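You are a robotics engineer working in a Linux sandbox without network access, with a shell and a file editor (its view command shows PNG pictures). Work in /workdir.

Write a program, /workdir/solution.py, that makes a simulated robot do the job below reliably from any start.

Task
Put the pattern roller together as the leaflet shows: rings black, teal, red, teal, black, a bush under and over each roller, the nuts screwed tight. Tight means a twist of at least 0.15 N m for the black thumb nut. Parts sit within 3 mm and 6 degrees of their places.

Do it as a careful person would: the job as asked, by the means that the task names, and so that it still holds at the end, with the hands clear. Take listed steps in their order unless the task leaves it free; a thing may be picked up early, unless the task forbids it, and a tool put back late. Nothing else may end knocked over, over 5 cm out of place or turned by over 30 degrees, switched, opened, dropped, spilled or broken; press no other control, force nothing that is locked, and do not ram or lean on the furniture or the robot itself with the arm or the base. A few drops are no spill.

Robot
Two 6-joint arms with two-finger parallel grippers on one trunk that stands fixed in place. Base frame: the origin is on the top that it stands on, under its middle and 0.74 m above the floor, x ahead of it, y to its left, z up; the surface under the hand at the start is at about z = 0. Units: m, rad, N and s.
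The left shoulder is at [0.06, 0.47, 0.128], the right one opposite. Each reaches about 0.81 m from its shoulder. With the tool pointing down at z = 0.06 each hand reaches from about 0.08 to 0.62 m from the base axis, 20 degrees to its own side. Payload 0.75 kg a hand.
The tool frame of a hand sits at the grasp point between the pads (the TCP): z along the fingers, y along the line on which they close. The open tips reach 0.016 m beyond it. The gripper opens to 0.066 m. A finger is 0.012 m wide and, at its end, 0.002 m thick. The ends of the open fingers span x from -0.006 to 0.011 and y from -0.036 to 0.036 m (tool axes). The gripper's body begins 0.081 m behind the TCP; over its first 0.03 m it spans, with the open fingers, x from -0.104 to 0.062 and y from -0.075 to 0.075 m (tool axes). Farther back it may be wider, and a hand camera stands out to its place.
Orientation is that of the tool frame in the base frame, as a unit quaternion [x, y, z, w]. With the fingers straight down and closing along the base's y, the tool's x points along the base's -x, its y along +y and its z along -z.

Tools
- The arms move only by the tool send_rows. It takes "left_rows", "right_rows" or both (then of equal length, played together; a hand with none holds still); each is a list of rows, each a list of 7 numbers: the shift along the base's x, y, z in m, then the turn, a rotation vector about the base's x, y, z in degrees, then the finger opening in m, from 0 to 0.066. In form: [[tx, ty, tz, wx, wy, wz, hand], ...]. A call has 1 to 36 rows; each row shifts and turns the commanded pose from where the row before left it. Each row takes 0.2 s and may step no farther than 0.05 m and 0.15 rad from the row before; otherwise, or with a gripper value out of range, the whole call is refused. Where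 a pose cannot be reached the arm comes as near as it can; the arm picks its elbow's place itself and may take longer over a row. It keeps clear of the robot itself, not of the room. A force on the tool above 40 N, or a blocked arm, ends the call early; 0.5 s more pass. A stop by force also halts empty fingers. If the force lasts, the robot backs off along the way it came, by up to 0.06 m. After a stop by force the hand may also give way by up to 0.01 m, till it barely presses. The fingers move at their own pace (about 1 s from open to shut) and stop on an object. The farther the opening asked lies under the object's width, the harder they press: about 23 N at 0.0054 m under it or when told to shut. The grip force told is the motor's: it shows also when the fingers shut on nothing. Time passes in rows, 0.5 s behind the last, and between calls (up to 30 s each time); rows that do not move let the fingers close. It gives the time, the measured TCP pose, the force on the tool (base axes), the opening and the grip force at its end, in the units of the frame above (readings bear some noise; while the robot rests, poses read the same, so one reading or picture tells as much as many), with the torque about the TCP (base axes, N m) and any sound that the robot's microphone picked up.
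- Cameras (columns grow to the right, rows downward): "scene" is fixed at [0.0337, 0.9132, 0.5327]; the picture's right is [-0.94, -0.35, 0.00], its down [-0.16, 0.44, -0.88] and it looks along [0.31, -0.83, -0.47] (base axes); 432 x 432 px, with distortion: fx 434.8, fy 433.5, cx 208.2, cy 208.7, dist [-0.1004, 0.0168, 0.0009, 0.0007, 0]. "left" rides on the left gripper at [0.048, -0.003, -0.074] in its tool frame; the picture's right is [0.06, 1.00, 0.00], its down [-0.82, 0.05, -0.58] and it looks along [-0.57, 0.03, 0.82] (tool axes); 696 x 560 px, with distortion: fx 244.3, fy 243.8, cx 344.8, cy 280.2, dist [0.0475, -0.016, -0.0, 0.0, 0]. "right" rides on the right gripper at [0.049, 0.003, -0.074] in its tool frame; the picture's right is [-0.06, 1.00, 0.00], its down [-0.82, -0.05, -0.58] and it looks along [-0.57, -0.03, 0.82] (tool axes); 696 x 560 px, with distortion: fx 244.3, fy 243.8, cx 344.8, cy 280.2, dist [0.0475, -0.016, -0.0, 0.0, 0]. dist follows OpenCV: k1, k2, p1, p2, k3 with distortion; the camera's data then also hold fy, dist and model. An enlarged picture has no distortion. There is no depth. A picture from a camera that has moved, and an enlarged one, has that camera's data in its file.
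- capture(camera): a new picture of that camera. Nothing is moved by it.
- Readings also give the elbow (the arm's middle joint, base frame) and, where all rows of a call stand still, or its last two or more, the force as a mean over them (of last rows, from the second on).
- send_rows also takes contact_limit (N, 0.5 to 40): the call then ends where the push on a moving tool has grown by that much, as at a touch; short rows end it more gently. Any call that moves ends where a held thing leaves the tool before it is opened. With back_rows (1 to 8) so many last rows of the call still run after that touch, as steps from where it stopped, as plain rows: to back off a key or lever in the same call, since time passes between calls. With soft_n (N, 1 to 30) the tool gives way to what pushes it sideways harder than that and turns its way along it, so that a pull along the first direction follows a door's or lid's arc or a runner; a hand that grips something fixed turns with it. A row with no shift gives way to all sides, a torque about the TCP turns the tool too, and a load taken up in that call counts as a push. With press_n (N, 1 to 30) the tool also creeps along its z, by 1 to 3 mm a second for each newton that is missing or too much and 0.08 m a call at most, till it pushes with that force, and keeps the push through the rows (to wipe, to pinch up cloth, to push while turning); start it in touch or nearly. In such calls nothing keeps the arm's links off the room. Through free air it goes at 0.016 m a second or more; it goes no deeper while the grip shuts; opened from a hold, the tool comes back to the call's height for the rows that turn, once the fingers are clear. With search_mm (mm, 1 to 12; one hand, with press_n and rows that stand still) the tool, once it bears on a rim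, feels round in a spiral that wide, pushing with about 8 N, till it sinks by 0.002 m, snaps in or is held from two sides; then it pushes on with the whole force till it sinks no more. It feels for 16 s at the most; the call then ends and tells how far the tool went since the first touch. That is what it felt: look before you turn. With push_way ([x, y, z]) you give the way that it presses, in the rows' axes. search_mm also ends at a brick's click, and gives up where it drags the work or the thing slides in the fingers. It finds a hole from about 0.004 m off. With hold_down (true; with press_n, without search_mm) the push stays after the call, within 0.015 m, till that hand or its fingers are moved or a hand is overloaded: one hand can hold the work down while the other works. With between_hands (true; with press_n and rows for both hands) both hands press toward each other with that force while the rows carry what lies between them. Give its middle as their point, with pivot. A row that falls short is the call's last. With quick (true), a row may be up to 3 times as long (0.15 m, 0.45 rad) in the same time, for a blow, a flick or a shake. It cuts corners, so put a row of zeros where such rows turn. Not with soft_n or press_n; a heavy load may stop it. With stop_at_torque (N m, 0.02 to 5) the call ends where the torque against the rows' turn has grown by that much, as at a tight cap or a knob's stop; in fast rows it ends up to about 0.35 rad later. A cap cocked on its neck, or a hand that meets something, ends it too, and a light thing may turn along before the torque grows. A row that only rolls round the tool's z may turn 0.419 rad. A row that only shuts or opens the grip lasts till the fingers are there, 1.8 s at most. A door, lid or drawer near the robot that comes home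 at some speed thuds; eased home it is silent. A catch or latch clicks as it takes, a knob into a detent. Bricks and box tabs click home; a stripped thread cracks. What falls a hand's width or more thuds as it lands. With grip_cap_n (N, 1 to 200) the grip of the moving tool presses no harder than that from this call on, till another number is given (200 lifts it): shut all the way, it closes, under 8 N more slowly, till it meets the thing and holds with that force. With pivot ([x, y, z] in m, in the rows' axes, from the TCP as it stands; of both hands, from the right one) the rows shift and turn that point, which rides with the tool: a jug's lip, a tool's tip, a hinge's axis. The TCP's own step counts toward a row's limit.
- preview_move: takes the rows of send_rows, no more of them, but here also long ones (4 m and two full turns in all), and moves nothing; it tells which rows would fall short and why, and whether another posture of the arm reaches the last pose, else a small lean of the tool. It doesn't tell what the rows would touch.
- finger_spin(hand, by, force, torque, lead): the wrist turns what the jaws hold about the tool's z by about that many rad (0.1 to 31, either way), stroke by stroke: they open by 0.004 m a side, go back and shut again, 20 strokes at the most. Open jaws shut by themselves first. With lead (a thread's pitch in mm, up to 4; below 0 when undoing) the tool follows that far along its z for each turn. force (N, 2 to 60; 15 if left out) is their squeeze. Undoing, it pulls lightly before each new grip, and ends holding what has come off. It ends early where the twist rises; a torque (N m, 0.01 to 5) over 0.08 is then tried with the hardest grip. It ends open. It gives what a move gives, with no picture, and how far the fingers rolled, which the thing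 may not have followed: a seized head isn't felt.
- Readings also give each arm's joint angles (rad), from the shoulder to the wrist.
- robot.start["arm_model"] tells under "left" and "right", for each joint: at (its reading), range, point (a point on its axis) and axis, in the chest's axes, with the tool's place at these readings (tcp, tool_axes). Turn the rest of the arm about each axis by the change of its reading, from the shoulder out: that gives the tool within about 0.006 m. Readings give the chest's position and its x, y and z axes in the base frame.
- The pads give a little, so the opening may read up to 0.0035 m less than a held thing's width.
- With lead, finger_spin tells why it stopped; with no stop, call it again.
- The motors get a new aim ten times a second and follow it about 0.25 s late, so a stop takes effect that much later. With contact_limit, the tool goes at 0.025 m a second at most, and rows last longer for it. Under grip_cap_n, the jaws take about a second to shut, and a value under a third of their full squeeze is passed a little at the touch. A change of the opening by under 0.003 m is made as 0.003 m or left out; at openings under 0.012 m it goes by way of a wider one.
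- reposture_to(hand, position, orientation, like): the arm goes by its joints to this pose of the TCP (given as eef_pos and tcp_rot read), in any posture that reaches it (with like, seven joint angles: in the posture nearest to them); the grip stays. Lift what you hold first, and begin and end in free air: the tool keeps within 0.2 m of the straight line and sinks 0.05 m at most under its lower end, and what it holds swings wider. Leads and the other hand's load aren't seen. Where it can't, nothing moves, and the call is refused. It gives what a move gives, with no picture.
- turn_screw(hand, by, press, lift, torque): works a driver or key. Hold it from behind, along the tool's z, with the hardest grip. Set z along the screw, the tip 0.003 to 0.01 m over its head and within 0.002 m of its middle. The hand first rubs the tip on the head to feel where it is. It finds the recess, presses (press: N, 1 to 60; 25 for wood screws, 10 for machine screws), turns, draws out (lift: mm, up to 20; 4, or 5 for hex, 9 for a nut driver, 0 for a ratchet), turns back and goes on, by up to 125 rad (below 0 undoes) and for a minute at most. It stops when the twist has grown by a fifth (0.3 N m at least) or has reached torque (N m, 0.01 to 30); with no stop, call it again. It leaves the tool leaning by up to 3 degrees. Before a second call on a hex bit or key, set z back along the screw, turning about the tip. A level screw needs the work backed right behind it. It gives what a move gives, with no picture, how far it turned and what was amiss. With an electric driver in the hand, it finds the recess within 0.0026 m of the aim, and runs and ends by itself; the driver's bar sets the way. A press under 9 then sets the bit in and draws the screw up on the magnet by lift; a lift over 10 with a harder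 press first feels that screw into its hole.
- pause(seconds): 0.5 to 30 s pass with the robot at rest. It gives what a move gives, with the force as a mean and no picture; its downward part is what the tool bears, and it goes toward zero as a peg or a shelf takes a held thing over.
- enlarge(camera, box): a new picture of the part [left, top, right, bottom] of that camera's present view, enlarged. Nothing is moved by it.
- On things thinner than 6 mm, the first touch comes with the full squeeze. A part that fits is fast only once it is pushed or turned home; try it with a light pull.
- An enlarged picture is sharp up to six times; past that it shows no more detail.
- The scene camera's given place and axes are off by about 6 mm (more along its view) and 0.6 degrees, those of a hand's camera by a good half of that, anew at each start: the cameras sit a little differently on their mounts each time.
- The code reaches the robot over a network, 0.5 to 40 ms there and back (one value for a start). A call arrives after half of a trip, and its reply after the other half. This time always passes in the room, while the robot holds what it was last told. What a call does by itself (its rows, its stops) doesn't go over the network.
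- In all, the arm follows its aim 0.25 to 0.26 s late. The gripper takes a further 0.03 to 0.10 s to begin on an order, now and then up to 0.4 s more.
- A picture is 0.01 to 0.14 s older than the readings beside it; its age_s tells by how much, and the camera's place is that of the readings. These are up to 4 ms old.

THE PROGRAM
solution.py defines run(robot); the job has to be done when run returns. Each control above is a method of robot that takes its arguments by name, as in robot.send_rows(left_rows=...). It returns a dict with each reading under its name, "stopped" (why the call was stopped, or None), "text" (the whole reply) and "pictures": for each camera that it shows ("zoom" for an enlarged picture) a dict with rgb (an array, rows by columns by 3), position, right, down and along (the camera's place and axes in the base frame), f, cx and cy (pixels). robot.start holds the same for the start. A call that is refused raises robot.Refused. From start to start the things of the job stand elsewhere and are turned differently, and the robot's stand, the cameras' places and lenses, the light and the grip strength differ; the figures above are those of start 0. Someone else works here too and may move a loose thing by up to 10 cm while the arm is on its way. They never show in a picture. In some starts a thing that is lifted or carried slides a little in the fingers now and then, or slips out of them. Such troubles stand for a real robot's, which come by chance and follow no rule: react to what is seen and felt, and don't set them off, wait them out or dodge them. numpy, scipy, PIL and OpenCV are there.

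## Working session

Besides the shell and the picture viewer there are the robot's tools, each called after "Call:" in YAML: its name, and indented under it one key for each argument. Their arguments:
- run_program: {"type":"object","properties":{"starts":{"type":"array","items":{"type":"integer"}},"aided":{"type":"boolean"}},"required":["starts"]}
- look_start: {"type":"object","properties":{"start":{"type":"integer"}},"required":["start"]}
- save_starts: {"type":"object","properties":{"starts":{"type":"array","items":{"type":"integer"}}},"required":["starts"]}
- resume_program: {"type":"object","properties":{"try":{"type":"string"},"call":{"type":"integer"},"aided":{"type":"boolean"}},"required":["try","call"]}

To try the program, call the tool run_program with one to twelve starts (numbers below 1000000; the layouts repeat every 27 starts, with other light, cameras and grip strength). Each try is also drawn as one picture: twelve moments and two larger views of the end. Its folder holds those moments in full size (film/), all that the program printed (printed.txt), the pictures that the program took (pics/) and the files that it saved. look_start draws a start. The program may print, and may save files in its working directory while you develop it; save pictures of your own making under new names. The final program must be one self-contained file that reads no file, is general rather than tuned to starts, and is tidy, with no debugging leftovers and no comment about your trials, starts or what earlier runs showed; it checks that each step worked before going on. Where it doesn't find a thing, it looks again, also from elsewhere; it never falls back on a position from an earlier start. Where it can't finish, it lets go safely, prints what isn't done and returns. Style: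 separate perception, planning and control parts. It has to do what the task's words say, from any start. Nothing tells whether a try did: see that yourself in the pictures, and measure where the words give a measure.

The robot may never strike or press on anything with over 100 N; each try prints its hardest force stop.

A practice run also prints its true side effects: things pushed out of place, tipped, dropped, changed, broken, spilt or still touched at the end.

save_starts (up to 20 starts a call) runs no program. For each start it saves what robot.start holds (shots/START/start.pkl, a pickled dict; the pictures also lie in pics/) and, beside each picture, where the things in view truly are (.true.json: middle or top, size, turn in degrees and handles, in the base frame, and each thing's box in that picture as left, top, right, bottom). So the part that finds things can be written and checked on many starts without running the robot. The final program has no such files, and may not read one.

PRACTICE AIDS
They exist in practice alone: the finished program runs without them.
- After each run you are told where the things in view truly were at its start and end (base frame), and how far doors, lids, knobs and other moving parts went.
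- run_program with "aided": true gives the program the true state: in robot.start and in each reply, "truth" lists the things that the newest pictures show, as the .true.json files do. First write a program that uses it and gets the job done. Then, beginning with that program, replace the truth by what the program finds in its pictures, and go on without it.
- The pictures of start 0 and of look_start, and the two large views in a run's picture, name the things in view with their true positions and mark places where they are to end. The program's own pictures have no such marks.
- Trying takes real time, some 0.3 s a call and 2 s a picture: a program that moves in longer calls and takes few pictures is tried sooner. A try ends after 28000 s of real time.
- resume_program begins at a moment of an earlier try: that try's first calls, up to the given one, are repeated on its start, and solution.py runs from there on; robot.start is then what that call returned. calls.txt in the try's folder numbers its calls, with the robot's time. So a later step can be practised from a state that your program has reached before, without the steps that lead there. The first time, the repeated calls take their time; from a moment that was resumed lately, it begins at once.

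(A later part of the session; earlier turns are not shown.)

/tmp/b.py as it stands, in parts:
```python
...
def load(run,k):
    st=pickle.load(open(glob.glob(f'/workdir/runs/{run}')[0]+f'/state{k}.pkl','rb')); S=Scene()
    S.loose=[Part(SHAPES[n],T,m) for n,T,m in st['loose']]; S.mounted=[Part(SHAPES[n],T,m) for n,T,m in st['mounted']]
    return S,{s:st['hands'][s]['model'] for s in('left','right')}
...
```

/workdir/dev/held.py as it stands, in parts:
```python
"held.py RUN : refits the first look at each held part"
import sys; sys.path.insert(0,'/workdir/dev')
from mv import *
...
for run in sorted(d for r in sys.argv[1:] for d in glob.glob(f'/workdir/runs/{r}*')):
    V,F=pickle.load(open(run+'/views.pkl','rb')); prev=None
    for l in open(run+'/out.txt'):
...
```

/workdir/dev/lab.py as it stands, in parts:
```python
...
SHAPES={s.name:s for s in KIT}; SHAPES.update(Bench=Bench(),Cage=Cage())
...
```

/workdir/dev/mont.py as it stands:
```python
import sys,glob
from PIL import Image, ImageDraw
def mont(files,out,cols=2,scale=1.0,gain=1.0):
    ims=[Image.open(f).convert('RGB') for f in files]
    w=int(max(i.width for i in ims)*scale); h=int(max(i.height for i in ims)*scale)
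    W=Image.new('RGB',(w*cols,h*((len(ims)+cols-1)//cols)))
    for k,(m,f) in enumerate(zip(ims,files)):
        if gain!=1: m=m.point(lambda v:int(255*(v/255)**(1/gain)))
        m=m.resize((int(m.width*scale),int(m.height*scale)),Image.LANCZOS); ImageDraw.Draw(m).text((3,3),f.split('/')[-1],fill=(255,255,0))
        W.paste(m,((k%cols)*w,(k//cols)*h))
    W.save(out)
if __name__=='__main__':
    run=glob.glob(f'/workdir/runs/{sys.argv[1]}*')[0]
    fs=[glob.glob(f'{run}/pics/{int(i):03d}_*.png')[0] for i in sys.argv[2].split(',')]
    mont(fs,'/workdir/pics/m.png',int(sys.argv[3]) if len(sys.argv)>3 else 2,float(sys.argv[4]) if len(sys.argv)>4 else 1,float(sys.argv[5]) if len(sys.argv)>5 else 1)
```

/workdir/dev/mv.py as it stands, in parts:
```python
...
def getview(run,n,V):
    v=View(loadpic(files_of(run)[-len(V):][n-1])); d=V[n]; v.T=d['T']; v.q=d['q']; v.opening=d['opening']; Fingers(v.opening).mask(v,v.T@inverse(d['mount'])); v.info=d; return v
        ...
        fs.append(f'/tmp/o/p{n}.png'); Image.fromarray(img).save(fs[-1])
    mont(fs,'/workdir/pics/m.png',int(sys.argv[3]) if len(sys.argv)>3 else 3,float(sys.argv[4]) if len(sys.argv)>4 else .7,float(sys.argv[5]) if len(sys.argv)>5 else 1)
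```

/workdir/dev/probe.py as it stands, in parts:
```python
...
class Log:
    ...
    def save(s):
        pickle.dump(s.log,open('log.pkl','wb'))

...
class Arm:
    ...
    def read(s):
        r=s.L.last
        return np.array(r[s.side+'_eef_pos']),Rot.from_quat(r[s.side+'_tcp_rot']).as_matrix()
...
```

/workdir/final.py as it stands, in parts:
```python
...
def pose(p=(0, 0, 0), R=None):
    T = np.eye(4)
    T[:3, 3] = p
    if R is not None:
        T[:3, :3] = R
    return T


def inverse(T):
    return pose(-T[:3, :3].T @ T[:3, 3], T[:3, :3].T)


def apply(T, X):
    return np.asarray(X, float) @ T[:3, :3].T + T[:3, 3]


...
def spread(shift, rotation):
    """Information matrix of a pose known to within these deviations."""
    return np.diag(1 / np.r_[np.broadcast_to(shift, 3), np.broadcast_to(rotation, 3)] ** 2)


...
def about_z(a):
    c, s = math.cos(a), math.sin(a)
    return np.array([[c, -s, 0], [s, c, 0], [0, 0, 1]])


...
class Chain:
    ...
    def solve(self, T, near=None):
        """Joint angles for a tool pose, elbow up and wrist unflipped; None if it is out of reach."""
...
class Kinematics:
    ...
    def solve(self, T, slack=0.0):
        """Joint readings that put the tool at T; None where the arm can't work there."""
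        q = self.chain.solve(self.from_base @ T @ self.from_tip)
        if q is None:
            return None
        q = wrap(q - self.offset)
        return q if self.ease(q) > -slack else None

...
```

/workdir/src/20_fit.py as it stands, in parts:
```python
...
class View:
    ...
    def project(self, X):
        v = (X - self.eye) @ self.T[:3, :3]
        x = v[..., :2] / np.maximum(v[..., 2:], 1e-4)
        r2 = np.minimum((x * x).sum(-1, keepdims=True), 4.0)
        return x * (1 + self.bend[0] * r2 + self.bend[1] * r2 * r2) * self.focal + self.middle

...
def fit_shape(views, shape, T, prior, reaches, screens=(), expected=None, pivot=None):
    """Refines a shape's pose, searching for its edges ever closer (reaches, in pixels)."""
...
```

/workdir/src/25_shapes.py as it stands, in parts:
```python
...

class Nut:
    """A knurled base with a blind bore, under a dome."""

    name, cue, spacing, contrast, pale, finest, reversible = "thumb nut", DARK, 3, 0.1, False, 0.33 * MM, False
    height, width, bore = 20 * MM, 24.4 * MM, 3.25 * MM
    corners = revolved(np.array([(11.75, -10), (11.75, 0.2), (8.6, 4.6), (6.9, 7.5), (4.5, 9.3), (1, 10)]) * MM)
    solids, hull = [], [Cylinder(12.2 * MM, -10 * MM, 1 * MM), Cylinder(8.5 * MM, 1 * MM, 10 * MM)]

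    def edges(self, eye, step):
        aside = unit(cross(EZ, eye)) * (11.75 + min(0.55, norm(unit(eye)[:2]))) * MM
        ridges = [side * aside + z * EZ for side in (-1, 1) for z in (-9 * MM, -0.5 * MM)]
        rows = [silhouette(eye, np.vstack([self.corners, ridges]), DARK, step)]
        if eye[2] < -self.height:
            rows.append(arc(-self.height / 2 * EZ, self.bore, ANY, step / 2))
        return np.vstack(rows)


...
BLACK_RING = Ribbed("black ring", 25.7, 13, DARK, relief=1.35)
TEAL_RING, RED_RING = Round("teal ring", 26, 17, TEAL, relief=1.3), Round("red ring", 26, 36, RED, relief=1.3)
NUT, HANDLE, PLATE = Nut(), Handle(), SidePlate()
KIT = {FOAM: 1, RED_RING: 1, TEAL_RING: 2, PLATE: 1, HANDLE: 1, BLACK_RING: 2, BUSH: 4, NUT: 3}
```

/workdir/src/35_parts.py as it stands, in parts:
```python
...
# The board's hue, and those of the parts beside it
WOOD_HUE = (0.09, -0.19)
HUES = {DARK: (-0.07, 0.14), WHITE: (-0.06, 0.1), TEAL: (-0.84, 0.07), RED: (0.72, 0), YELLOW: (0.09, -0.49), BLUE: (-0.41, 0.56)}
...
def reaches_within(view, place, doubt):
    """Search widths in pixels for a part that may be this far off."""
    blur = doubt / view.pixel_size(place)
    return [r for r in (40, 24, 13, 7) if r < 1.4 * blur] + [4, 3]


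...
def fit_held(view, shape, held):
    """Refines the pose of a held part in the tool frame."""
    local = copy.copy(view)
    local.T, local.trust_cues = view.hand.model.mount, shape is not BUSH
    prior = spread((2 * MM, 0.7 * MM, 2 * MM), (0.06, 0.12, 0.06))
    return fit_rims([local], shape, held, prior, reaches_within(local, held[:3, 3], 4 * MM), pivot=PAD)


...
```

```bash
cd /workdir; cat dev/mv.py | head -40; cat dev/held.py; cat > /tmp/e.py <<'E'
import sys; sys.path.insert(0,'/workdir/dev')
from mv import *
from scipy.optimize import least_squares
class Face:
    spacing,contrast,pale,solids=3,0.03,False,[]
    def __init__(s,r,z,parts): s.r,s.z,s.parts=r,z,parts
    def edges(s,eye,step): return np.vstack([arc(s.z*EZ,r,ANY,step) for r in s.parts])
ims=[]
for r,n in (('139',140),('142',56),('138',59),('139',144)):
    run='/workdir/runs/029_start'+r; V,F=pickle.load(open(run+'/views.pkl','rb')); v=getview(run,n,V); d=V[n]; sh=SHAPES[d['load'][0]]; T0=d['load'][1]; v.T=d['mount']
    prior=spread((2*MM,.7*MM,2*MM),(.06,.12,.06)); f=fit_shape([v],sh,T0,prior,reaches_within(v,T0[:3,3],4*MM),pivot=PAD)
    z=np.sign(apply(inverse(f.T),v.eye)[2])*sh.height/2
    # polar picture
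    a=np.linspace(0,2*np.pi,500); rr=np.arange(0,30,.1)*MM
    X=np.stack([rr[:,None]*np.cos(a),rr[:,None]*np.sin(a),z+0*rr[:,None]*a],-1)
    b=math.atan2(*apply(inverse(f.T),v.eye)[[1,0]]); X=X@about_z(b+np.pi).T
    uv=v.project(apply(f.T,X.reshape(-1,3))).reshape(len(rr),len(a),2).astype(np.float32)
    im=cv2.remap(v.rgb,uv[...,0],uv[...,1],cv2.INTER_LINEAR); im=(255*(im/255)**.6).astype(np.uint8)
    for R in (sh.radius,sh.bore): im[int(round(R/MM*10)),::6]=(255,0,255)
    ims.append(im)
    print(r,n,sh.name,f.score,gap(T0,f.T)[:3]*1e3,gap(T0,f.T)[3:]/DEG, 'width',d['opening']*1e3,'mount',gap(pose(),d['mount'])[:3]*1e3)
Image.fromarray(np.vstack([np.hstack(ims[:2]),np.hstack(ims[2:])])).save('/workdir/pics/m.png')
E
python /tmp/e.py
```

```text
"mv.py RUN idx,idx cols scale gain : montage of the program's pictures with the best fits drawn"
import sys; sys.path.insert(0,'/workdir/dev')
from lab import *
from mont import mont
def loadpic(path):
    P=json.load(open(path[:-4]+'.json')); P['rgb']=np.array(Image.open(path).convert('RGB')); return P
def files_of(run): return [f for f in sorted(glob.glob(run+'/pics/*.png'),key=lambda f:int(os.path.basename(f).split('_')[0])) if not os.path.basename(f).startswith('000_')]
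def getview(run,n,V):
    v=View(loadpic(files_of(run)[-len(V):][n-1])); d=V[n]; v.T=d['T']; v.q=d['q']; v.opening=d['opening']; Fingers(v.opening).mask(v,v.T@inverse(d['mount'])); v.info=d; return v
if __name__=='__main__':
    run=sorted(glob.glob(f'/workdir/runs/{sys.argv[1]}*'))[0]; V,F=pickle.load(open(run+'/views.pkl','rb')); fs=[]; os.makedirs('/tmp/o',exist_ok=True)
    for n in map(int,sys.argv[2].split(',')):
        v=getview(run,abs(n),V); img=(255*(v.rgb/255)**.7).astype(np.uint8)
        for key,(sc,c,T,T0) in F.get(n,{}).items():
            img=draw(v,SHAPES[key[0]],v.T@T,img); u=np.clip(v.project(apply(v.T@T,[0,0,0])),20,(640,540)).astype(int); cv2.putText(img,'%s %.2f'%(key[0][:3],sc),tuple(map(int,u)),0,.55,(0,255,255),2)
        fs.append(f'/tmp/o/p{n}.png'); Image.fromarray(img).save(fs[-1])
    mont(fs,'/workdir/pics/m.png',int(sys.argv[3]) if len(sys.argv)>3 else 3,float(sys.argv[4]) if len(sys.argv)>4 else .7,float(sys.argv[5]) if len(sys.argv)>5 else 1)
"held.py RUN : refits the first look at each held part"
import sys; sys.path.insert(0,'/workdir/dev')
from mv import *
import collections; R=collections.defaultdict(list)
for run in sorted(d for r in sys.argv[1:] for d in glob.glob(f'/workdir/runs/{r}*')):
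    V,F=pickle.load(open(run+'/views.pkl','rb')); prev=None
    for l in open(run+'/out.txt'):
        w=l.split()
        if len(w)<4: continue
        if w[2]=='held' and prev=='grip':
            n=int(w[1][1:]); v=getview(run,n,V); d=V[n]; sh=SHAPES[d['load'][0]]
            class H: pass
            v.hand=H(); v.hand.model=H(); v.hand.model.mount=d['mount']; f=fit_held(v,sh,d['load'][1]); g=gap(d['load'][1],f.T)
            R[sh.name].append(np.r_[g[:3]*1e3,g[3:]/DEG,f.score*100,float(w[3])*100])
            if norm(g[:3])>2.4e-3 or f.score<.55: print(run[-3:],n,sh.name,' '.join(w[3:]),'> %.2f'%f.score,g[:3]*1e3,g[3:]/DEG)
        prev=w[2]
for k,A in R.items(): A=np.array(A); print(k,len(A),A.mean(0),A.std(0))
139 140 teal ring 0.5324978076702558 [-0.9  0.3  0.6] [ 0.2 -0.3 -0.1] width 51.6 mount [ 44.9  -3.9 -68.2]
142 56 red ring 0.5142686582943832 [0.2 0.2 0.5] [ 0.3 -0.1 -0.1] width 51.5 mount [ 48.7  -2.2 -77.1]
138 59 teal ring 0.4725199505250021 [-0.7  0.1  1.6] [ 0.6 -0.4 -0. ] width 51.2 mount [ 47.1   0.7 -76.8]
139 144 teal ring 0.7825683856669134 [ 2.2 -0.2 -2.9] [0.1 1.7 0.2] width 53.400000000000006 mount [ 44.9  -3.9 -68.2]
```

View /workdir/pics/m.png

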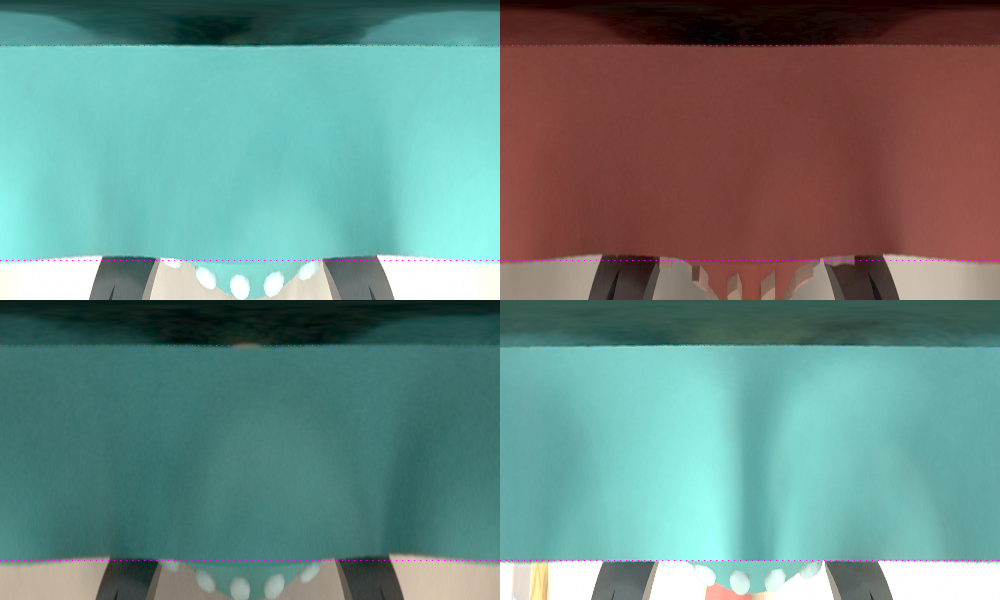

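```bash
cd /workdir; cat > /tmp/f.py <<'E'
import sys; sys.path.insert(0,'/workdir/dev')
from mv import *
import collections; R=collections.defaultdict(list)
class Squeezed:
    def __init__(s,shape,way,share,k=.5):
        s.shape,s.spacing,s.contrast,s.pale,s.solids=shape,shape.spacing,shape.contrast,shape.pale,[]
        s.warp=(1+k*share)*np.eye(3)-(1+k)*share*np.outer(way,way)
    def edges(s,eye,step):
        rows=s.shape.edges(np.linalg.solve(s.warp,eye),step); rows[:,:3]=rows[:,:3]@s.warp; return rows
for run in sorted(glob.glob('/workdir/runs/029_start1[345]*')):
    V,F=pickle.load(open(run+'/views.pkl','rb')); prev=None
    for l in open(run+'/out.txt'):
        w=l.split()
        if len(w)<4: continue
        if w[2]=='held' and prev=='grip':
            n=int(w[1][1:]); d=V[n]; sh=SHAPES[d['load'][0]]
            if 'ring' in sh.name or 'foam' in sh.name:
                v=getview(run,n,V); T0=d['load'][1]; v.T=d['mount']
                prior=spread((2*MM,.7*MM,2*MM),(.06,.12,.06)); fs=[]
                for e in np.arange(0,.061,.01):
                    fs.append((e,fit_shape([v],Squeezed(sh,T0[1,:3],e),T0,prior,reaches_within(v,T0[:3,3],4*MM),pivot=PAD)))
                e,f=max(fs,key=lambda x:x[1].score); g=gap(T0,f.T)
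                print(run[-3:],n,sh.name,'w %.1f'%(d['opening']*1e3),'e %.2f'%e,' '.join('%.2f'%x.score for _,x in fs),g[:3]*1e3,g[3:]/DEG)
                R[sh.name].append(np.r_[g[:3]*1e3,g[3:]/DEG,f.score*100,e*100])
        prev=w[2]
for k,A in R.items(): A=np.array(A); print(k,len(A),A.mean(0),A.std(0))
E
python /tmp/f.py
```

```text
138 38 black ring w 50.9 e 0.02 0.72 0.73 0.79 0.76 0.71 0.64 0.57 [-0.4  0.2  2.3] [ 0.3 -0.5  0.2]
138 45 teal ring w 50.9 e 0.04 0.57 0.61 0.66 0.74 0.76 0.71 0.72 [-0.4  0.2  0.9] [-0.6  0.7 -1. ]
138 52 red ring w 51.5 e 0.03 0.48 0.55 0.65 0.73 0.67 0.58 0.49 [0.1 0.2 1.5] [-0.   0.3  0.4]
138 59 teal ring w 51.2 e 0.04 0.47 0.51 0.60 0.70 0.74 0.72 0.67 [0.3 0.2 0.5] [-0.   1.6  1.1]
138 66 black ring w 51.2 e 0.03 0.47 0.53 0.61 0.67 0.63 0.54 0.48 [-0.9  0.2  1.2] [ 0.3  0.7 -2.4]
138 73 foam roller w 47.4 e 0.01 0.70 0.78 0.72 0.70 0.47 0.42 0.40 [ 1.9 -1.5 -2.2] [ 1.7  0.  -1.3]
139 115 black ring w 51.6 e 0.02 0.76 0.83 0.83 0.78 0.70 0.62 0.56 [-0.6  0.3  0.6] [ 0.1 -0.2  0.2]
139 122 teal ring w 51.9 e 0.03 0.71 0.77 0.84 0.84 0.77 0.73 0.68 [ 0.4  0.2 -0.2] [0.2 0.1 0. ]
139 129 red ring w 52.2 e 0.03 0.53 0.62 0.72 0.75 0.69 0.66 0.65 [-0.2  0.3  0.4] [-0.   0.5  0.8]
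139 140 teal ring w 51.6 e 0.03 0.53 0.62 0.72 0.76 0.71 0.67 0.66 [-0.6  0.3  0.4] [0.1 0.6 0.3]
142 42 black ring w 52.0 e 0.02 0.77 0.83 0.85 0.80 0.72 0.65 0.60 [0.8 0.2 0.9] [-0.5 -0.4 -1.3]
142 49 teal ring w 51.5 e 0.03 0.63 0.68 0.75 0.76 0.69 0.67 0.64 [-0.4  0.1  0.4] [-0.8 -0.2 -1.5]
142 56 red ring w 51.5 e 0.03 0.51 0.60 0.70 0.74 0.70 0.64 0.63 [0.3 0.2 0.8] [ 0.2  0.2 -0.1]
142 66 red ring w 51.7 e 0.03 0.52 0.61 0.71 0.73 0.67 0.60 0.57 [0.8 0.4 0.3] [-0.3  0.9 -1. ]
142 73 teal ring w 51.5 e 0.03 0.59 0.66 0.79 0.83 0.78 0.68 0.61 [ 0.3  0.2 -0.1] [ 0.8  0.7 -0.5]
142 80 black ring w 51.5 e 0.00 0.73 0.69 0.65 0.59 0.55 0.65 0.60 [-1.8  0.2  3.5] [-0.  -1.3 -0.2]
142 87 foam roller w 47.3 e 0.01 0.71 0.80 0.68 0.66 0.64 0.62 0.59 [-0.9 -0.2 -0.6] [0.5 0.  0. ]
143 39 black ring w 51.3 e 0.02 0.68 0.76 0.78 0.73 0.66 0.61 0.55 [0.1 0.2 1.8] [0.8 0.  1.3]
143 46 teal ring w 51.5 e 0.03 0.68 0.73 0.80 0.84 0.79 0.76 0.76 [-1.1  0.3  1.5] [ 0.3  0.3 -0.4]
143 53 red ring w 51.5 e 0.03 0.51 0.59 0.71 0.78 0.71 0.62 0.58 [0.2 0.3 1.2] [-0.1  0.3 -0.1]
143 60 teal ring w 51.1 e 0.03 0.55 0.63 0.73 0.77 0.74 0.70 0.64 [-1.   0.2  1.1] [0.3 0.6 0.8]
143 67 black ring w 51.3 e 0.03 0.60 0.67 0.78 0.80 0.69 0.57 0.47 [-1.1  0.2  1.5] [-0.3 -0.1 -2.6]
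143 74 foam roller w 47.5 e 0.00 0.86 0.80 0.74 0.70 0.67 0.63 0.60 [-1.3 -0.1  0.5] [ 0.  -0.2 -0.1]
144 38 black ring w 51.3 e 0.02 0.76 0.77 0.83 0.82 0.75 0.66 0.58 [0.7 0.2 0.6] [-0.2 -0.4 -0.4]
144 45 teal ring w 51.0 e 0.03 0.69 0.74 0.80 0.85 0.79 0.74 0.69 [0.  0.2 0.8] [-0.4 -0.2 -1.2]
144 52 red ring w 51.3 e 0.03 0.52 0.61 0.71 0.79 0.75 0.67 0.60 [-0.5  0.2  0.8] [0.1 0.1 0. ]
144 59 teal ring w 51.3 e 0.03 0.59 0.68 0.79 0.83 0.77 0.68 0.61 [-0.7  0.2  0.9] [0.7 0.  2.4]
144 66 black ring w 51.3 e 0.03 0.59 0.70 0.80 0.81 0.73 0.65 0.57 [-0.8  0.2  1.2] [0.1 0.1 0.3]
144 73 foam roller w 47.3 e 0.01 0.75 0.84 0.72 0.69 0.66 0.62 0.60 [-0.6  0.7  0.2] [-1.2 -0.1 -0.4]
148 38 black ring w 51.8 e 0.02 0.70 0.76 0.78 0.73 0.64 0.57 0.53 [0.9 0.2 1.9] [-0.1 -0.1 -0.6]
148 45 teal ring w 51.8 e 0.02 0.72 0.78 0.86 0.85 0.78 0.74 0.70 [0.6 0.3 0.8] [ 0.7 -0.   0.9]
148 52 red ring w 51.8 e 0.02 0.55 0.66 0.75 0.71 0.63 0.57 0.51 [0.5 0.2 0.9] [-0.1  0.2 -1.1]
148 59 teal ring w 51.8 e 0.03 0.54 0.63 0.73 0.75 0.71 0.66 0.67 [0.1 0.3 0.6] [0.  0.4 0.3]
148 66 black ring w 52.2 e 0.02 0.59 0.70 0.79 0.78 0.67 0.61 0.58 [0.1 0.2 1.4] [-0.2 -0.3 -1.2]
148 73 foam roller w 47.4 e 0.00 0.87 0.82 0.77 0.76 0.74 0.54 0.49 [0.7 0.3 0.1] [-0.1 -0.1  0.2]
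150 36 black ring w 52.0 e 0.02 0.74 0.82 0.83 0.76 0.67 0.59 0.54 [0.1 0.2 0.7] [ 0.1 -0.1  0.3]
150 43 teal ring w 52.0 e 0.02 0.66 0.72 0.80 0.79 0.73 0.69 0.65 [-0.7  0.2  1.2] [-0.2 -0.4 -0.2]
150 50 red ring w 52.0 e 0.02 0.55 0.73 0.86 0.85 0.74 0.62 0.52 [-0.2  0.2  1. ] [ 0.   0.  -0.5]
150 61 teal ring w 52.0 e 0.03 0.53 0.61 0.71 0.71 0.68 0.67 0.67 [-0.1  0.2  0.9] [-0.   0.6  0.9]
150 68 black ring w 52.0 e 0.02 0.61 0.71 0.80 0.75 0.63 0.50 0.47 [-1.   0.2  1. ] [-0.1 -0.3 -1. ]
150 75 foam roller w 47.6 e 0.00 0.84 0.80 0.75 0.74 0.72 0.71 0.69 [-0.1 -0.5 -0.7] [ 1.2  0.5 -1. ]
155 37 black ring w 52.0 e 0.01 0.76 0.80 0.80 0.73 0.68 0.61 0.55 [0.5 0.2 1.5] [ 0.  -0.8 -0.5]
155 44 teal ring w 52.0 e 0.03 0.64 0.69 0.76 0.79 0.74 0.71 0.69 [0.4 0.2 1.2] [-0.1 -0.4 -0.7]
155 51 red ring w 51.8 e 0.03 0.47 0.55 0.67 0.73 0.73 0.65 0.61 [-0.7  0.2  0.9] [ 0.1  0.3 -0.7]
155 58 teal ring w 51.6 e 0.03 0.53 0.60 0.69 0.72 0.70 0.67 0.62 [-0.   0.2  0.3] [ 0.1  0.5 -0.4]
155 65 black ring w 52.0 e 0.03 0.54 0.66 0.72 0.73 0.67 0.60 0.56 [-0.9  0.1  1.3] [0.1 0.2 0.9]
155 72 foam roller w 47.4 e 0.01 0.65 0.79 0.70 0.67 0.64 0.62 0.58 [ 1.2  0.4 -0.8] [-1.1  0.1 -0.6]
159 37 black ring w 51.5 e 0.02 0.74 0.82 0.85 0.80 0.70 0.62 0.55 [-1.1  0.2  1.6] [ 0.2 -0.3  0.2]
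159 44 teal ring w 52.3 e 0.03 0.72 0.77 0.86 0.86 0.82 0.81 0.79 [-0.8  0.2  0.8] [ 0.1  0.1 -0. ]
159 51 red ring w 51.9 e 0.02 0.57 0.68 0.78 0.75 0.67 0.64 0.64 [-0.5  0.2  1.4] [ 0.2 -0.2  1.3]
159 62 teal ring w 51.9 e 0.03 0.57 0.67 0.79 0.81 0.73 0.64 0.60 [-0.5  0.2  0.3] [-0.   0.5  0.8]
159 69 black ring w 51.9 e 0.02 0.62 0.74 0.81 0.78 0.68 0.61 0.58 [-0.5  0.2  1.1] [-0.  -0.3  0.1]
159 76 foam roller w 47.6 e 0.00 0.85 0.81 0.72 0.67 0.63 0.58 0.55 [ 0.9  0.  -0.3] [0.  0.3 0. ]
black ring 17 [-0.3  0.2  1.4  0.  -0.2 -0.4 79.3  2.1] [0.8 0.  0.7 0.3 0.4 1.  4.6 0.7]
teal ring 18 [-0.2  0.2  0.7  0.1  0.3  0.1 79.4  3. ] [0.5 0.1 0.4 0.4 0.5 0.9 4.8 0.5]
red ring 10 [-0.   0.2  0.9  0.   0.3 -0.1 76.4  2.7] [0.5 0.1 0.4 0.2 0.3 0.7 3.9 0.5]
foam roller 8 [ 0.2 -0.1 -0.5  0.1  0.1 -0.4 83.   0.5] [1.  0.6 0.8 1.  0.2 0.5 3.4 0.5]
```

```bash
cd /workdir; python - <<'E'
import re
p='src/25_shapes.py'; s=open(p).read()
s=s.replace('''class Nut:
''','''class Squeezed:
    """A rubber ring between the fingers: thinner along a direction by a share, and thicker across it."""

    pale, solids = False, []

    def __init__(self, shape, direction, share):
        self.shape, self.spacing, self.contrast = shape, shape.spacing, shape.contrast
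        self.warp = (1 + share / 2) * np.eye(3) - 1.5 * share * np.outer(direction, direction)

    def edges(self, eye, step):
        rows = self.shape.edges(np.linalg.solve(self.warp, eye), step)
        rows[:, :3] = rows[:, :3] @ self.warp
        return rows


class Nut:
''')
s=s.replace('''NUT, HANDLE, PLATE = Nut()''','''RINGS = (BLACK_RING, TEAL_RING, RED_RING)
NUT, HANDLE, PLATE = Nut()''')
open(p,'w').write(s)
p='src/35_parts.py'; s=open(p).read()
s=s.replace('''    prior = spread((2 * MM, 0.7 * MM, 2 * MM), (0.06, 0.12, 0.06))
''','''    if shape in RINGS:
        shape = Squeezed(shape, held[1, :3], np.clip((1 - view.opening / shape.width) / 2, 0, 0.05))
    prior = spread((2 * MM, 0.7 * MM, 2 * MM), (0.06, 0.12, 0.06))
''')
s=s.replace("WOOD_HUE = (0.09, -0.19)","WOOD_HUE = (0.12, -0.19)")
open(p,'w').write(s)
E
python dev/held.py 029 | tail -22; grep -n "== foam" -A28 runs/029_start150/out.txt | cut -c1-200
```

```text
138 22 white bush 0.54 184 [ 0.7 0.2 -0. ] [ 0.2 0.2 -0. ] > 0.55 [ 0.7  0.2 -0. ] [ 0.2  0.2 -0. ]
138 73 foam roller 0.70 378 [ 1.4 -1.5 -1.7] [ 1.4 0.1 -1.6] > 0.70 [ 1.4 -1.5 -1.7] [ 1.4  0.1 -1.6]
138 87 white bush 0.44 179 [0.5 0.2 0.5] [-0. 0.1 -0.1] > 0.44 [0.5 0.2 0.5] [-0.   0.1 -0.1]
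138 212 thumb nut 0.84 43 [-0.8 -0.1 2.6] [ 0.2 12.5 -0.3] > 0.84 [-0.8 -0.1  2.6] [ 0.2 12.5 -0.3]
138 220 thumb nut 0.87 40 [-1.5 0.2 2.1] [ 0.2 0.2 -0.2] > 0.87 [-1.5  0.2  2.1] [ 0.2  0.2 -0.2]
142 134 thumb nut 0.85 39 [-1.8 -0.2 2.4] [ 1.4 -0.6 -0.3] > 0.88 [-1.8 -0.2  2.3] [ 1.5 -0.8 -0.1]
142 159 thumb nut 0.82 51 [-2.3 -0.2 3.4] [ 0.6 7.6 -0.1] > 0.82 [-2.4 -0.2  3.5] [ 0.4  7.3 -0.3]
144 119 thumb nut 0.90 41 [-2.3 -0.1 2.1] [ 0.5 -1.6 0.1] > 0.90 [-2.2 -0.1  2. ] [ 0.3 -1.7 -0.3]
144 136 thumb nut 0.89 40 [-1.4 -0.2 2.1] [-0.3 -0.5 -0.3] > 0.89 [-1.4 -0.2  2.1] [-0.3 -0.5 -0.3]
148 152 thumb nut 0.83 49 [ 0.9 -0.3 3. ] [0. 3.6 0.1] > 0.83 [ 0.9 -0.3  3. ] [0.  3.6 0.1]
150 144 thumb nut 0.86 42 [-0.9 -0.1 2.3] [ 1.1 -0.5 -0.1] > 0.86 [-0.9 -0.1  2.4] [ 0.8 -0.1 -0.1]
155 86 white bush 0.54 181 [-0.2 0.2 0.6] [0.5 0.2 0. ] > 0.54 [-0.2  0.2  0.6] [0.5 0.2 0. ]
155 112 thumb nut 0.86 42 [-1.9 0. 1.5] [ 0.2 0.8 -0.1] > 0.86 [-1.9  0.   1.5] [ 0.2  0.8 -0.1]
159 113 thumb nut 0.88 40 [-1. -0. 2.2] [-0.4 0.6 -0.1] > 0.88 [-1.  -0.   2.2] [-0.4  0.6 -0.1]
white bush 33 [ 0.4  0.2  0.1  0.   0.   0.  72.6 71.5] [ 0.6  0.   0.4  0.3  0.6  0.2 11.4 12.2]
black ring 17 [-0.2  0.2  1.2  0.2 -0.2 -0.2 78.9 67.4] [0.7 0.  0.4 0.4 0.2 1.2 5.  8.4]
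teal ring 18 [-0.3  0.2  0.8  0.1  0.1  0.1 79.5 64.1] [0.5 0.1 0.4 0.4 0.3 0.9 5.1 4.7]
red ring 10 [-0.1  0.2  1.   0.   0.2 -0.5 76.4 60.4] [0.4 0.1 0.3 0.2 0.2 1.2 4.5 2.2]
foam roller 8 [-0.  -0.1 -0.3  0.2  0.  -0.3 78.4 77.9] [1.  0.6 0.7 0.7 0.2 0.7 7.7 8.1]
handle 7 [-0.6 -0.   0.3  0.  -0.1  0.2 71.4 71.1] [0.4 0.2 0.2 0.2 0.4 0.4 4.2 4.2]
side plate 7 [-0.4 -0.  -0.   0.2 -0.2  0.2 80.4 80.1] [0.6 0.1 0.5 0.1 0.2 0.2 4.3 4.2]
thumb nut 37 [-0.8  0.   1.7  0.2  0.1 -0.1 85.1 84.6] [0.7 0.1 0.6 0.7 2.9 0.2 5.5 5.4]
142: 471 p71 == foam roller middle rod
143- 471 p71 step 7 call 265 cpu 46
144- 476 p73 examine foam roller [(0.85, 0), (0.85, 0), (0.03, 89), (0.02, 90), (0.02, 89)] [  85.9 -151.7   64.1]
145- 476 p73 plan left 0.34 [-0.6  0.  -0.8] 0.062 0.052
146- 483 p74 before 0.85 474 [-0.   0.  -0.1] [-0.   0.1 -0.1]
147- 493 p74 at part [ 0.5  2.5 -0.1]
148- 494 p74 grip 47.60 26.00
149- 496 p75 held 0.84 407 [-0.1 -0.5 -0.7] [ 1.2  0.5 -1. ]
150- 501 p77 held 0.86 409 [-0.  0. -0.] [-0.  -0.1  0. ]
151- 501 p77 cage 0.68 68 [ 0.6 -0.4  0.5] [-0.1  0.2 -0.1]
152- 503 p77 settled 0.35 [ 0.  -0.   0.2]
153- 504 p77 down [ 1.4 -1.1 -0.1] [0.8, -1.3, 6.5]
154- 506 p77 down [ 1.3 -2.8 15.4] [3.0, -2.8, 15.7]
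155- 511 p77 down [ 0.3 -3.7 15.3] [2.4, -3.4, 14.7]
156- 516 p77 down [-1.  -2.8 -0.5] [3.1, -5.4, 5.2]
157-foam roller, middle rod: the left arm was held up: stopped in row 9 (left hand): the force on the tool passed its limit at 46 N (the readings are from after the stop); the commanded pose is now th
158- 525 p79 held 0.92 264 [ 2.7 -0.6 -4.9] [ 0.9 10.2 -0.9]
159- 525 p79 cage 0.60 55 [ 0.3 -0.5  0.8] [-0.1  0.1  0. ]
160- 533 p79 settled 0.72 [0.1 0.1 0.3]
161- 535 p79 down [0.  0.3 0. ] [1.1, -1.6, 5.1]
162- 537 p79 down [-0.1  0.9 -0.1] [2.4, -2.0, 3.9]
163- 539 p79 seat 1.32 [-0.6  1.1  1.3] [0.8, -2.1, 5.2] 0.000
164- 544 p79 left [-2.2 -0.1 -0.7]
165- 544 p80 seated 0.84 160 [0.5 0.2 2. ] [-0.2 -0.2  0. ]
166- 544 p80 == white bush end rod
167- 544 p80 step 8 call 307 cpu 47
168- 548 p82 examine white bush [(0.91, 46), (0.91, 46), (0.27, 87), (0.26, 4), (0.19, 87)] [-51.5 409.5  12.3]
169- 548 p82 plan left 0.11 [ 0.  0. -1.] 0.035 0.022
170- 555 p83 before 0.80 256 [-0.  -0.4 -0.3] [ 0.1  0.  -0. ]
```

```bash
cd /workdir; grep -n "== thumb nut square" -A70 runs/029_start150/out.txt | cut -c1-260
```

```text
229: 705 p108 == thumb nut square post
230- 705 p108 step 12 call 411 cpu 50
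231- 710 p110 examine thumb nut [(0.65, 4), (0.64, 1), (0.45, 110), (0.44, 37), (0.41, 74)] [-139.3 -203.5   27.5]
232- 715 p112 examine thumb nut [(0.67, 4), (0.66, 2), (0.39, 111), (0.37, 38), (0.31, 76)] [-138.4 -203.8   25.8]
233- 715 p112 plan right 0.030 [ 0.  0. -1.] 0.037 0.022
234- 719 p113 before 0.69 76 [0.7 0.3 1.1] [ 0.1 -0.2  3.3]
235- 722 p113 at part [-0.7 -0.9 -0. ]
236- 723 p113 grip 22.60 26.30
237- 724 p114 held 0.72 40 [-0.1  0.1  1.7] [ 0.5 -0.4 -0.1]
238- 728 p116 held 0.67 58 [ 0.2  0.1 -0.2] [-0.1  0.3 -0.2]
239- 728 p116 cage 0.69 67 [-0.7 -1.3  0.7] [-0.1 -0.1  0. ]
240- 736 p116 settled 0.38 [-0.2 -0.1  0.2]
241- 738 p116 on stud [-0.6 -0.5  9.1] -2.63
242- 742 p116 started [-2.4 -3.1 11.6] 0.097
243- 751 p116 at nut 0.27 1.57 [-0.4  0.  -0.1]
244- 752 p116 turned 0 0.11 [] -2.80 0.000 [ 0.2  0.3 10.5]
245-thumb nut, square post: the thumb nut isn't on its stud
246- 761 p118 examine thumb nut [(0.79, 4), (0.79, 3), (0.42, 127), (0.42, 76), (0.42, 78)] [ -17.  -291.9   26.9]
247- 766 p120 examine thumb nut [(0.82, 6), (0.81, 5), (0.55, 74), (0.5, 131), (0.39, 70)] [ -16.5 -292.9   25.9]
248- 766 p120 plan right 0.030 [ 0.  0. -1.] 0.037 0.022
249- 770 p121 before 0.79 75 [ 0.6 -0.3  0.7] [ 0.1 -0.3  0.5]
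250- 774 p121 at part [ 0.   1.3 -0.9]
251- 776 p121 grip 22.40 26.50
252- 777 p122 held 0.86 39 [-0.2 -0.1  2.3] [1.  1.3 0.2]
253- 782 p124 held 0.67 61 [ 0.4  0.2 -1. ] [-0.1  0.2 -0.3]
254- 782 p124 cage 0.66 70 [-0.1 -1.   1. ] [ 0.  -0.1  0.1]
255- 785 p124 settled 0.26 [-0.   0.2 -0.1]
256- 786 p124 on stud [1.4 0.8 7.5] -2.63
257- 791 p124 started [-0.5 -0.1 10.3] 0.17
258- 799 p124 at nut 1.17 1.49 [1.1 0.6 1.5]
259- 804 p124 turned 0 0.11 [6 2] 2.80 22.40 [-2.7  0.6 11.5]
260- 814 p124 at nut 0.75 -0.091 [-1.3 -0.9 -0.1]
261- 819 p124 turned 1 0.074 [ 5 -1] 2.80 22.60 [-0.9 -1.6  8.6]
262- 827 p124 at nut 0.63 -0.47 [-0.4 -0.4 -0.5]
263- 832 p124 turned 2 0.086 [9 2] 2.80 22.40 [-3.4 -0.3  7.6]
264- 840 p124 at nut 0.53 -0.24 [ 1.1  0.1 -0.2]
265- 852 p124 turned 3 0.10 [6 4 2 5 9 7 4 0 3 2 2 2 3 5 8] 2.80 22.80 [-1.8 -1.2  7.2]
266- 866 p124 at nut 0.51 -1.06 [-0.2 -0.1 -1.1]
267- 878 p124 turned 4 0.077 [ 3  8  5  6  4  5  6  5  2  7  6  5  5  4 12] 2.80 22.80 [-1.9 -0.1  6.4]
268- 886 p124 at nut 1.19 -1.29 [ 1.6 -0.  -1.3]
269- 901 p124 turned 5 0.13 [ 4  6 -1  3  3  4  0  4  2  3  8  6 19 23 24 19 26 24 35] 2.70 22.40 [ 0.3 -1.5  6.3]
270- 903 p125 seated 0.42 75 [-0.1 -1.   2.4] [-0.4 -0.9 -1.1]
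271- 907 p127 seated 0.71 79 [0.3 0.  2.3] [-0.5 -1.2 -0.3]
272- 907 p127 == thumb nut end rod
273- 907 p127 step 13 call 571 cpu 52
274- 912 p129 examine thumb nut [(0.81, 7), (0.8, 7), (0.59, 94), (0.54, 79), (0.51, 79)] [ -54.3 -124.1   24.6]
275- 918 p131 examine thumb nut [(0.8, 6), (0.79, 8), (0.48, 97), (0.45, 86), (0.41, 79)] [ -55.4 -124.6   27. ]
276- 918 p131 plan left 0.54 [ 0.  0. -1.] 0.032 0.045
277- 935 p132 before 0.77 76 [-0.8  1.8  0.4] [ 0.3  0.2 -3.8]
278- 946 p132 at part [-1.9 -1.4 -5. ]
279- 947 p132 grip 22.40 26.10
280- 948 p133 held 0.86 49 [-0.9  0.3  0.9] [-0.8  0.8 -0.2]
281- 954 p135 held 0.72 61 [ 0.1 -0.  -0.2] [ 0.5  0.1 -0.1]
282- 954 p135 cage 0.80 31 [0.3 0.2 0.4] [ 0. -0. -0.]
283- 960 p135 settled 0.35 [-0.2  0.3  0.2]
284- 961 p135 on stud [-0.2 -0.   8.3] -2.53
285- 966 p135 started [-1.   1.4 13.9] 0.14
286- 976 p135 at nut 0.19 0.82 [-0.2  1.2  0.8]
287- 980 p135 turned 0 0.11 [6] 2.80 22.40 [-1.   2.4 10.1]
288- 988 p135 at nut 1.03 -0.73 [-0.5  1.1 -0.7]
289- 992 p135 turned 1 0.11 [3] 2.80 22.40 [-1.5  2.2  7.7]
290-1002 p135 at nut 0.65 0.92 [ 0.4 -0.1  0.9]
291-1006 p135 turned 2 0.15 [5] 2.80 22.40 [0.5 0.8 8. ]
292-1014 p135 at nut 1.16 0.11 [ 1.  -0.4  0.1]
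293-1025 p135 turned 3 0.15 [ 0  0  1  2  0  2  1  6  1  3 -1  3  3  4] 2.80 22.80 [-0.7  1.1  6.6]
294-1035 p135 at nut 0.28 -0.76 [ 0.1  0.1 -0.8]
295-1046 p135 turned 4 0.16 [ 0 -1 -1  1 -3  2 -4  0  0  1  1  0  0 -6] 2.80 22.80 [-1.3  2.1  5.5]
296-1054 p135 at nut 1.12 -0.67 [-0.3  0.6 -0.7]
297-1077 p135 turned 5 0.14 [-1  2  6  3  8  7  5  8  9  7  8 13 11 11 11 17 19 18 16 18 20 23 21 13 15 12 20 26 26 32] 2.60 22.40 [-2.2  2.1  6.5]
298-1079 p136 seated 0.43 74 [-0.4  0.5 -1.3] [ 0.7 -0.4  3.7]
299-1083 p138 seated 0.66 80 [0.5 1.  2.2] [-0.3 -0.  -3.8]
```

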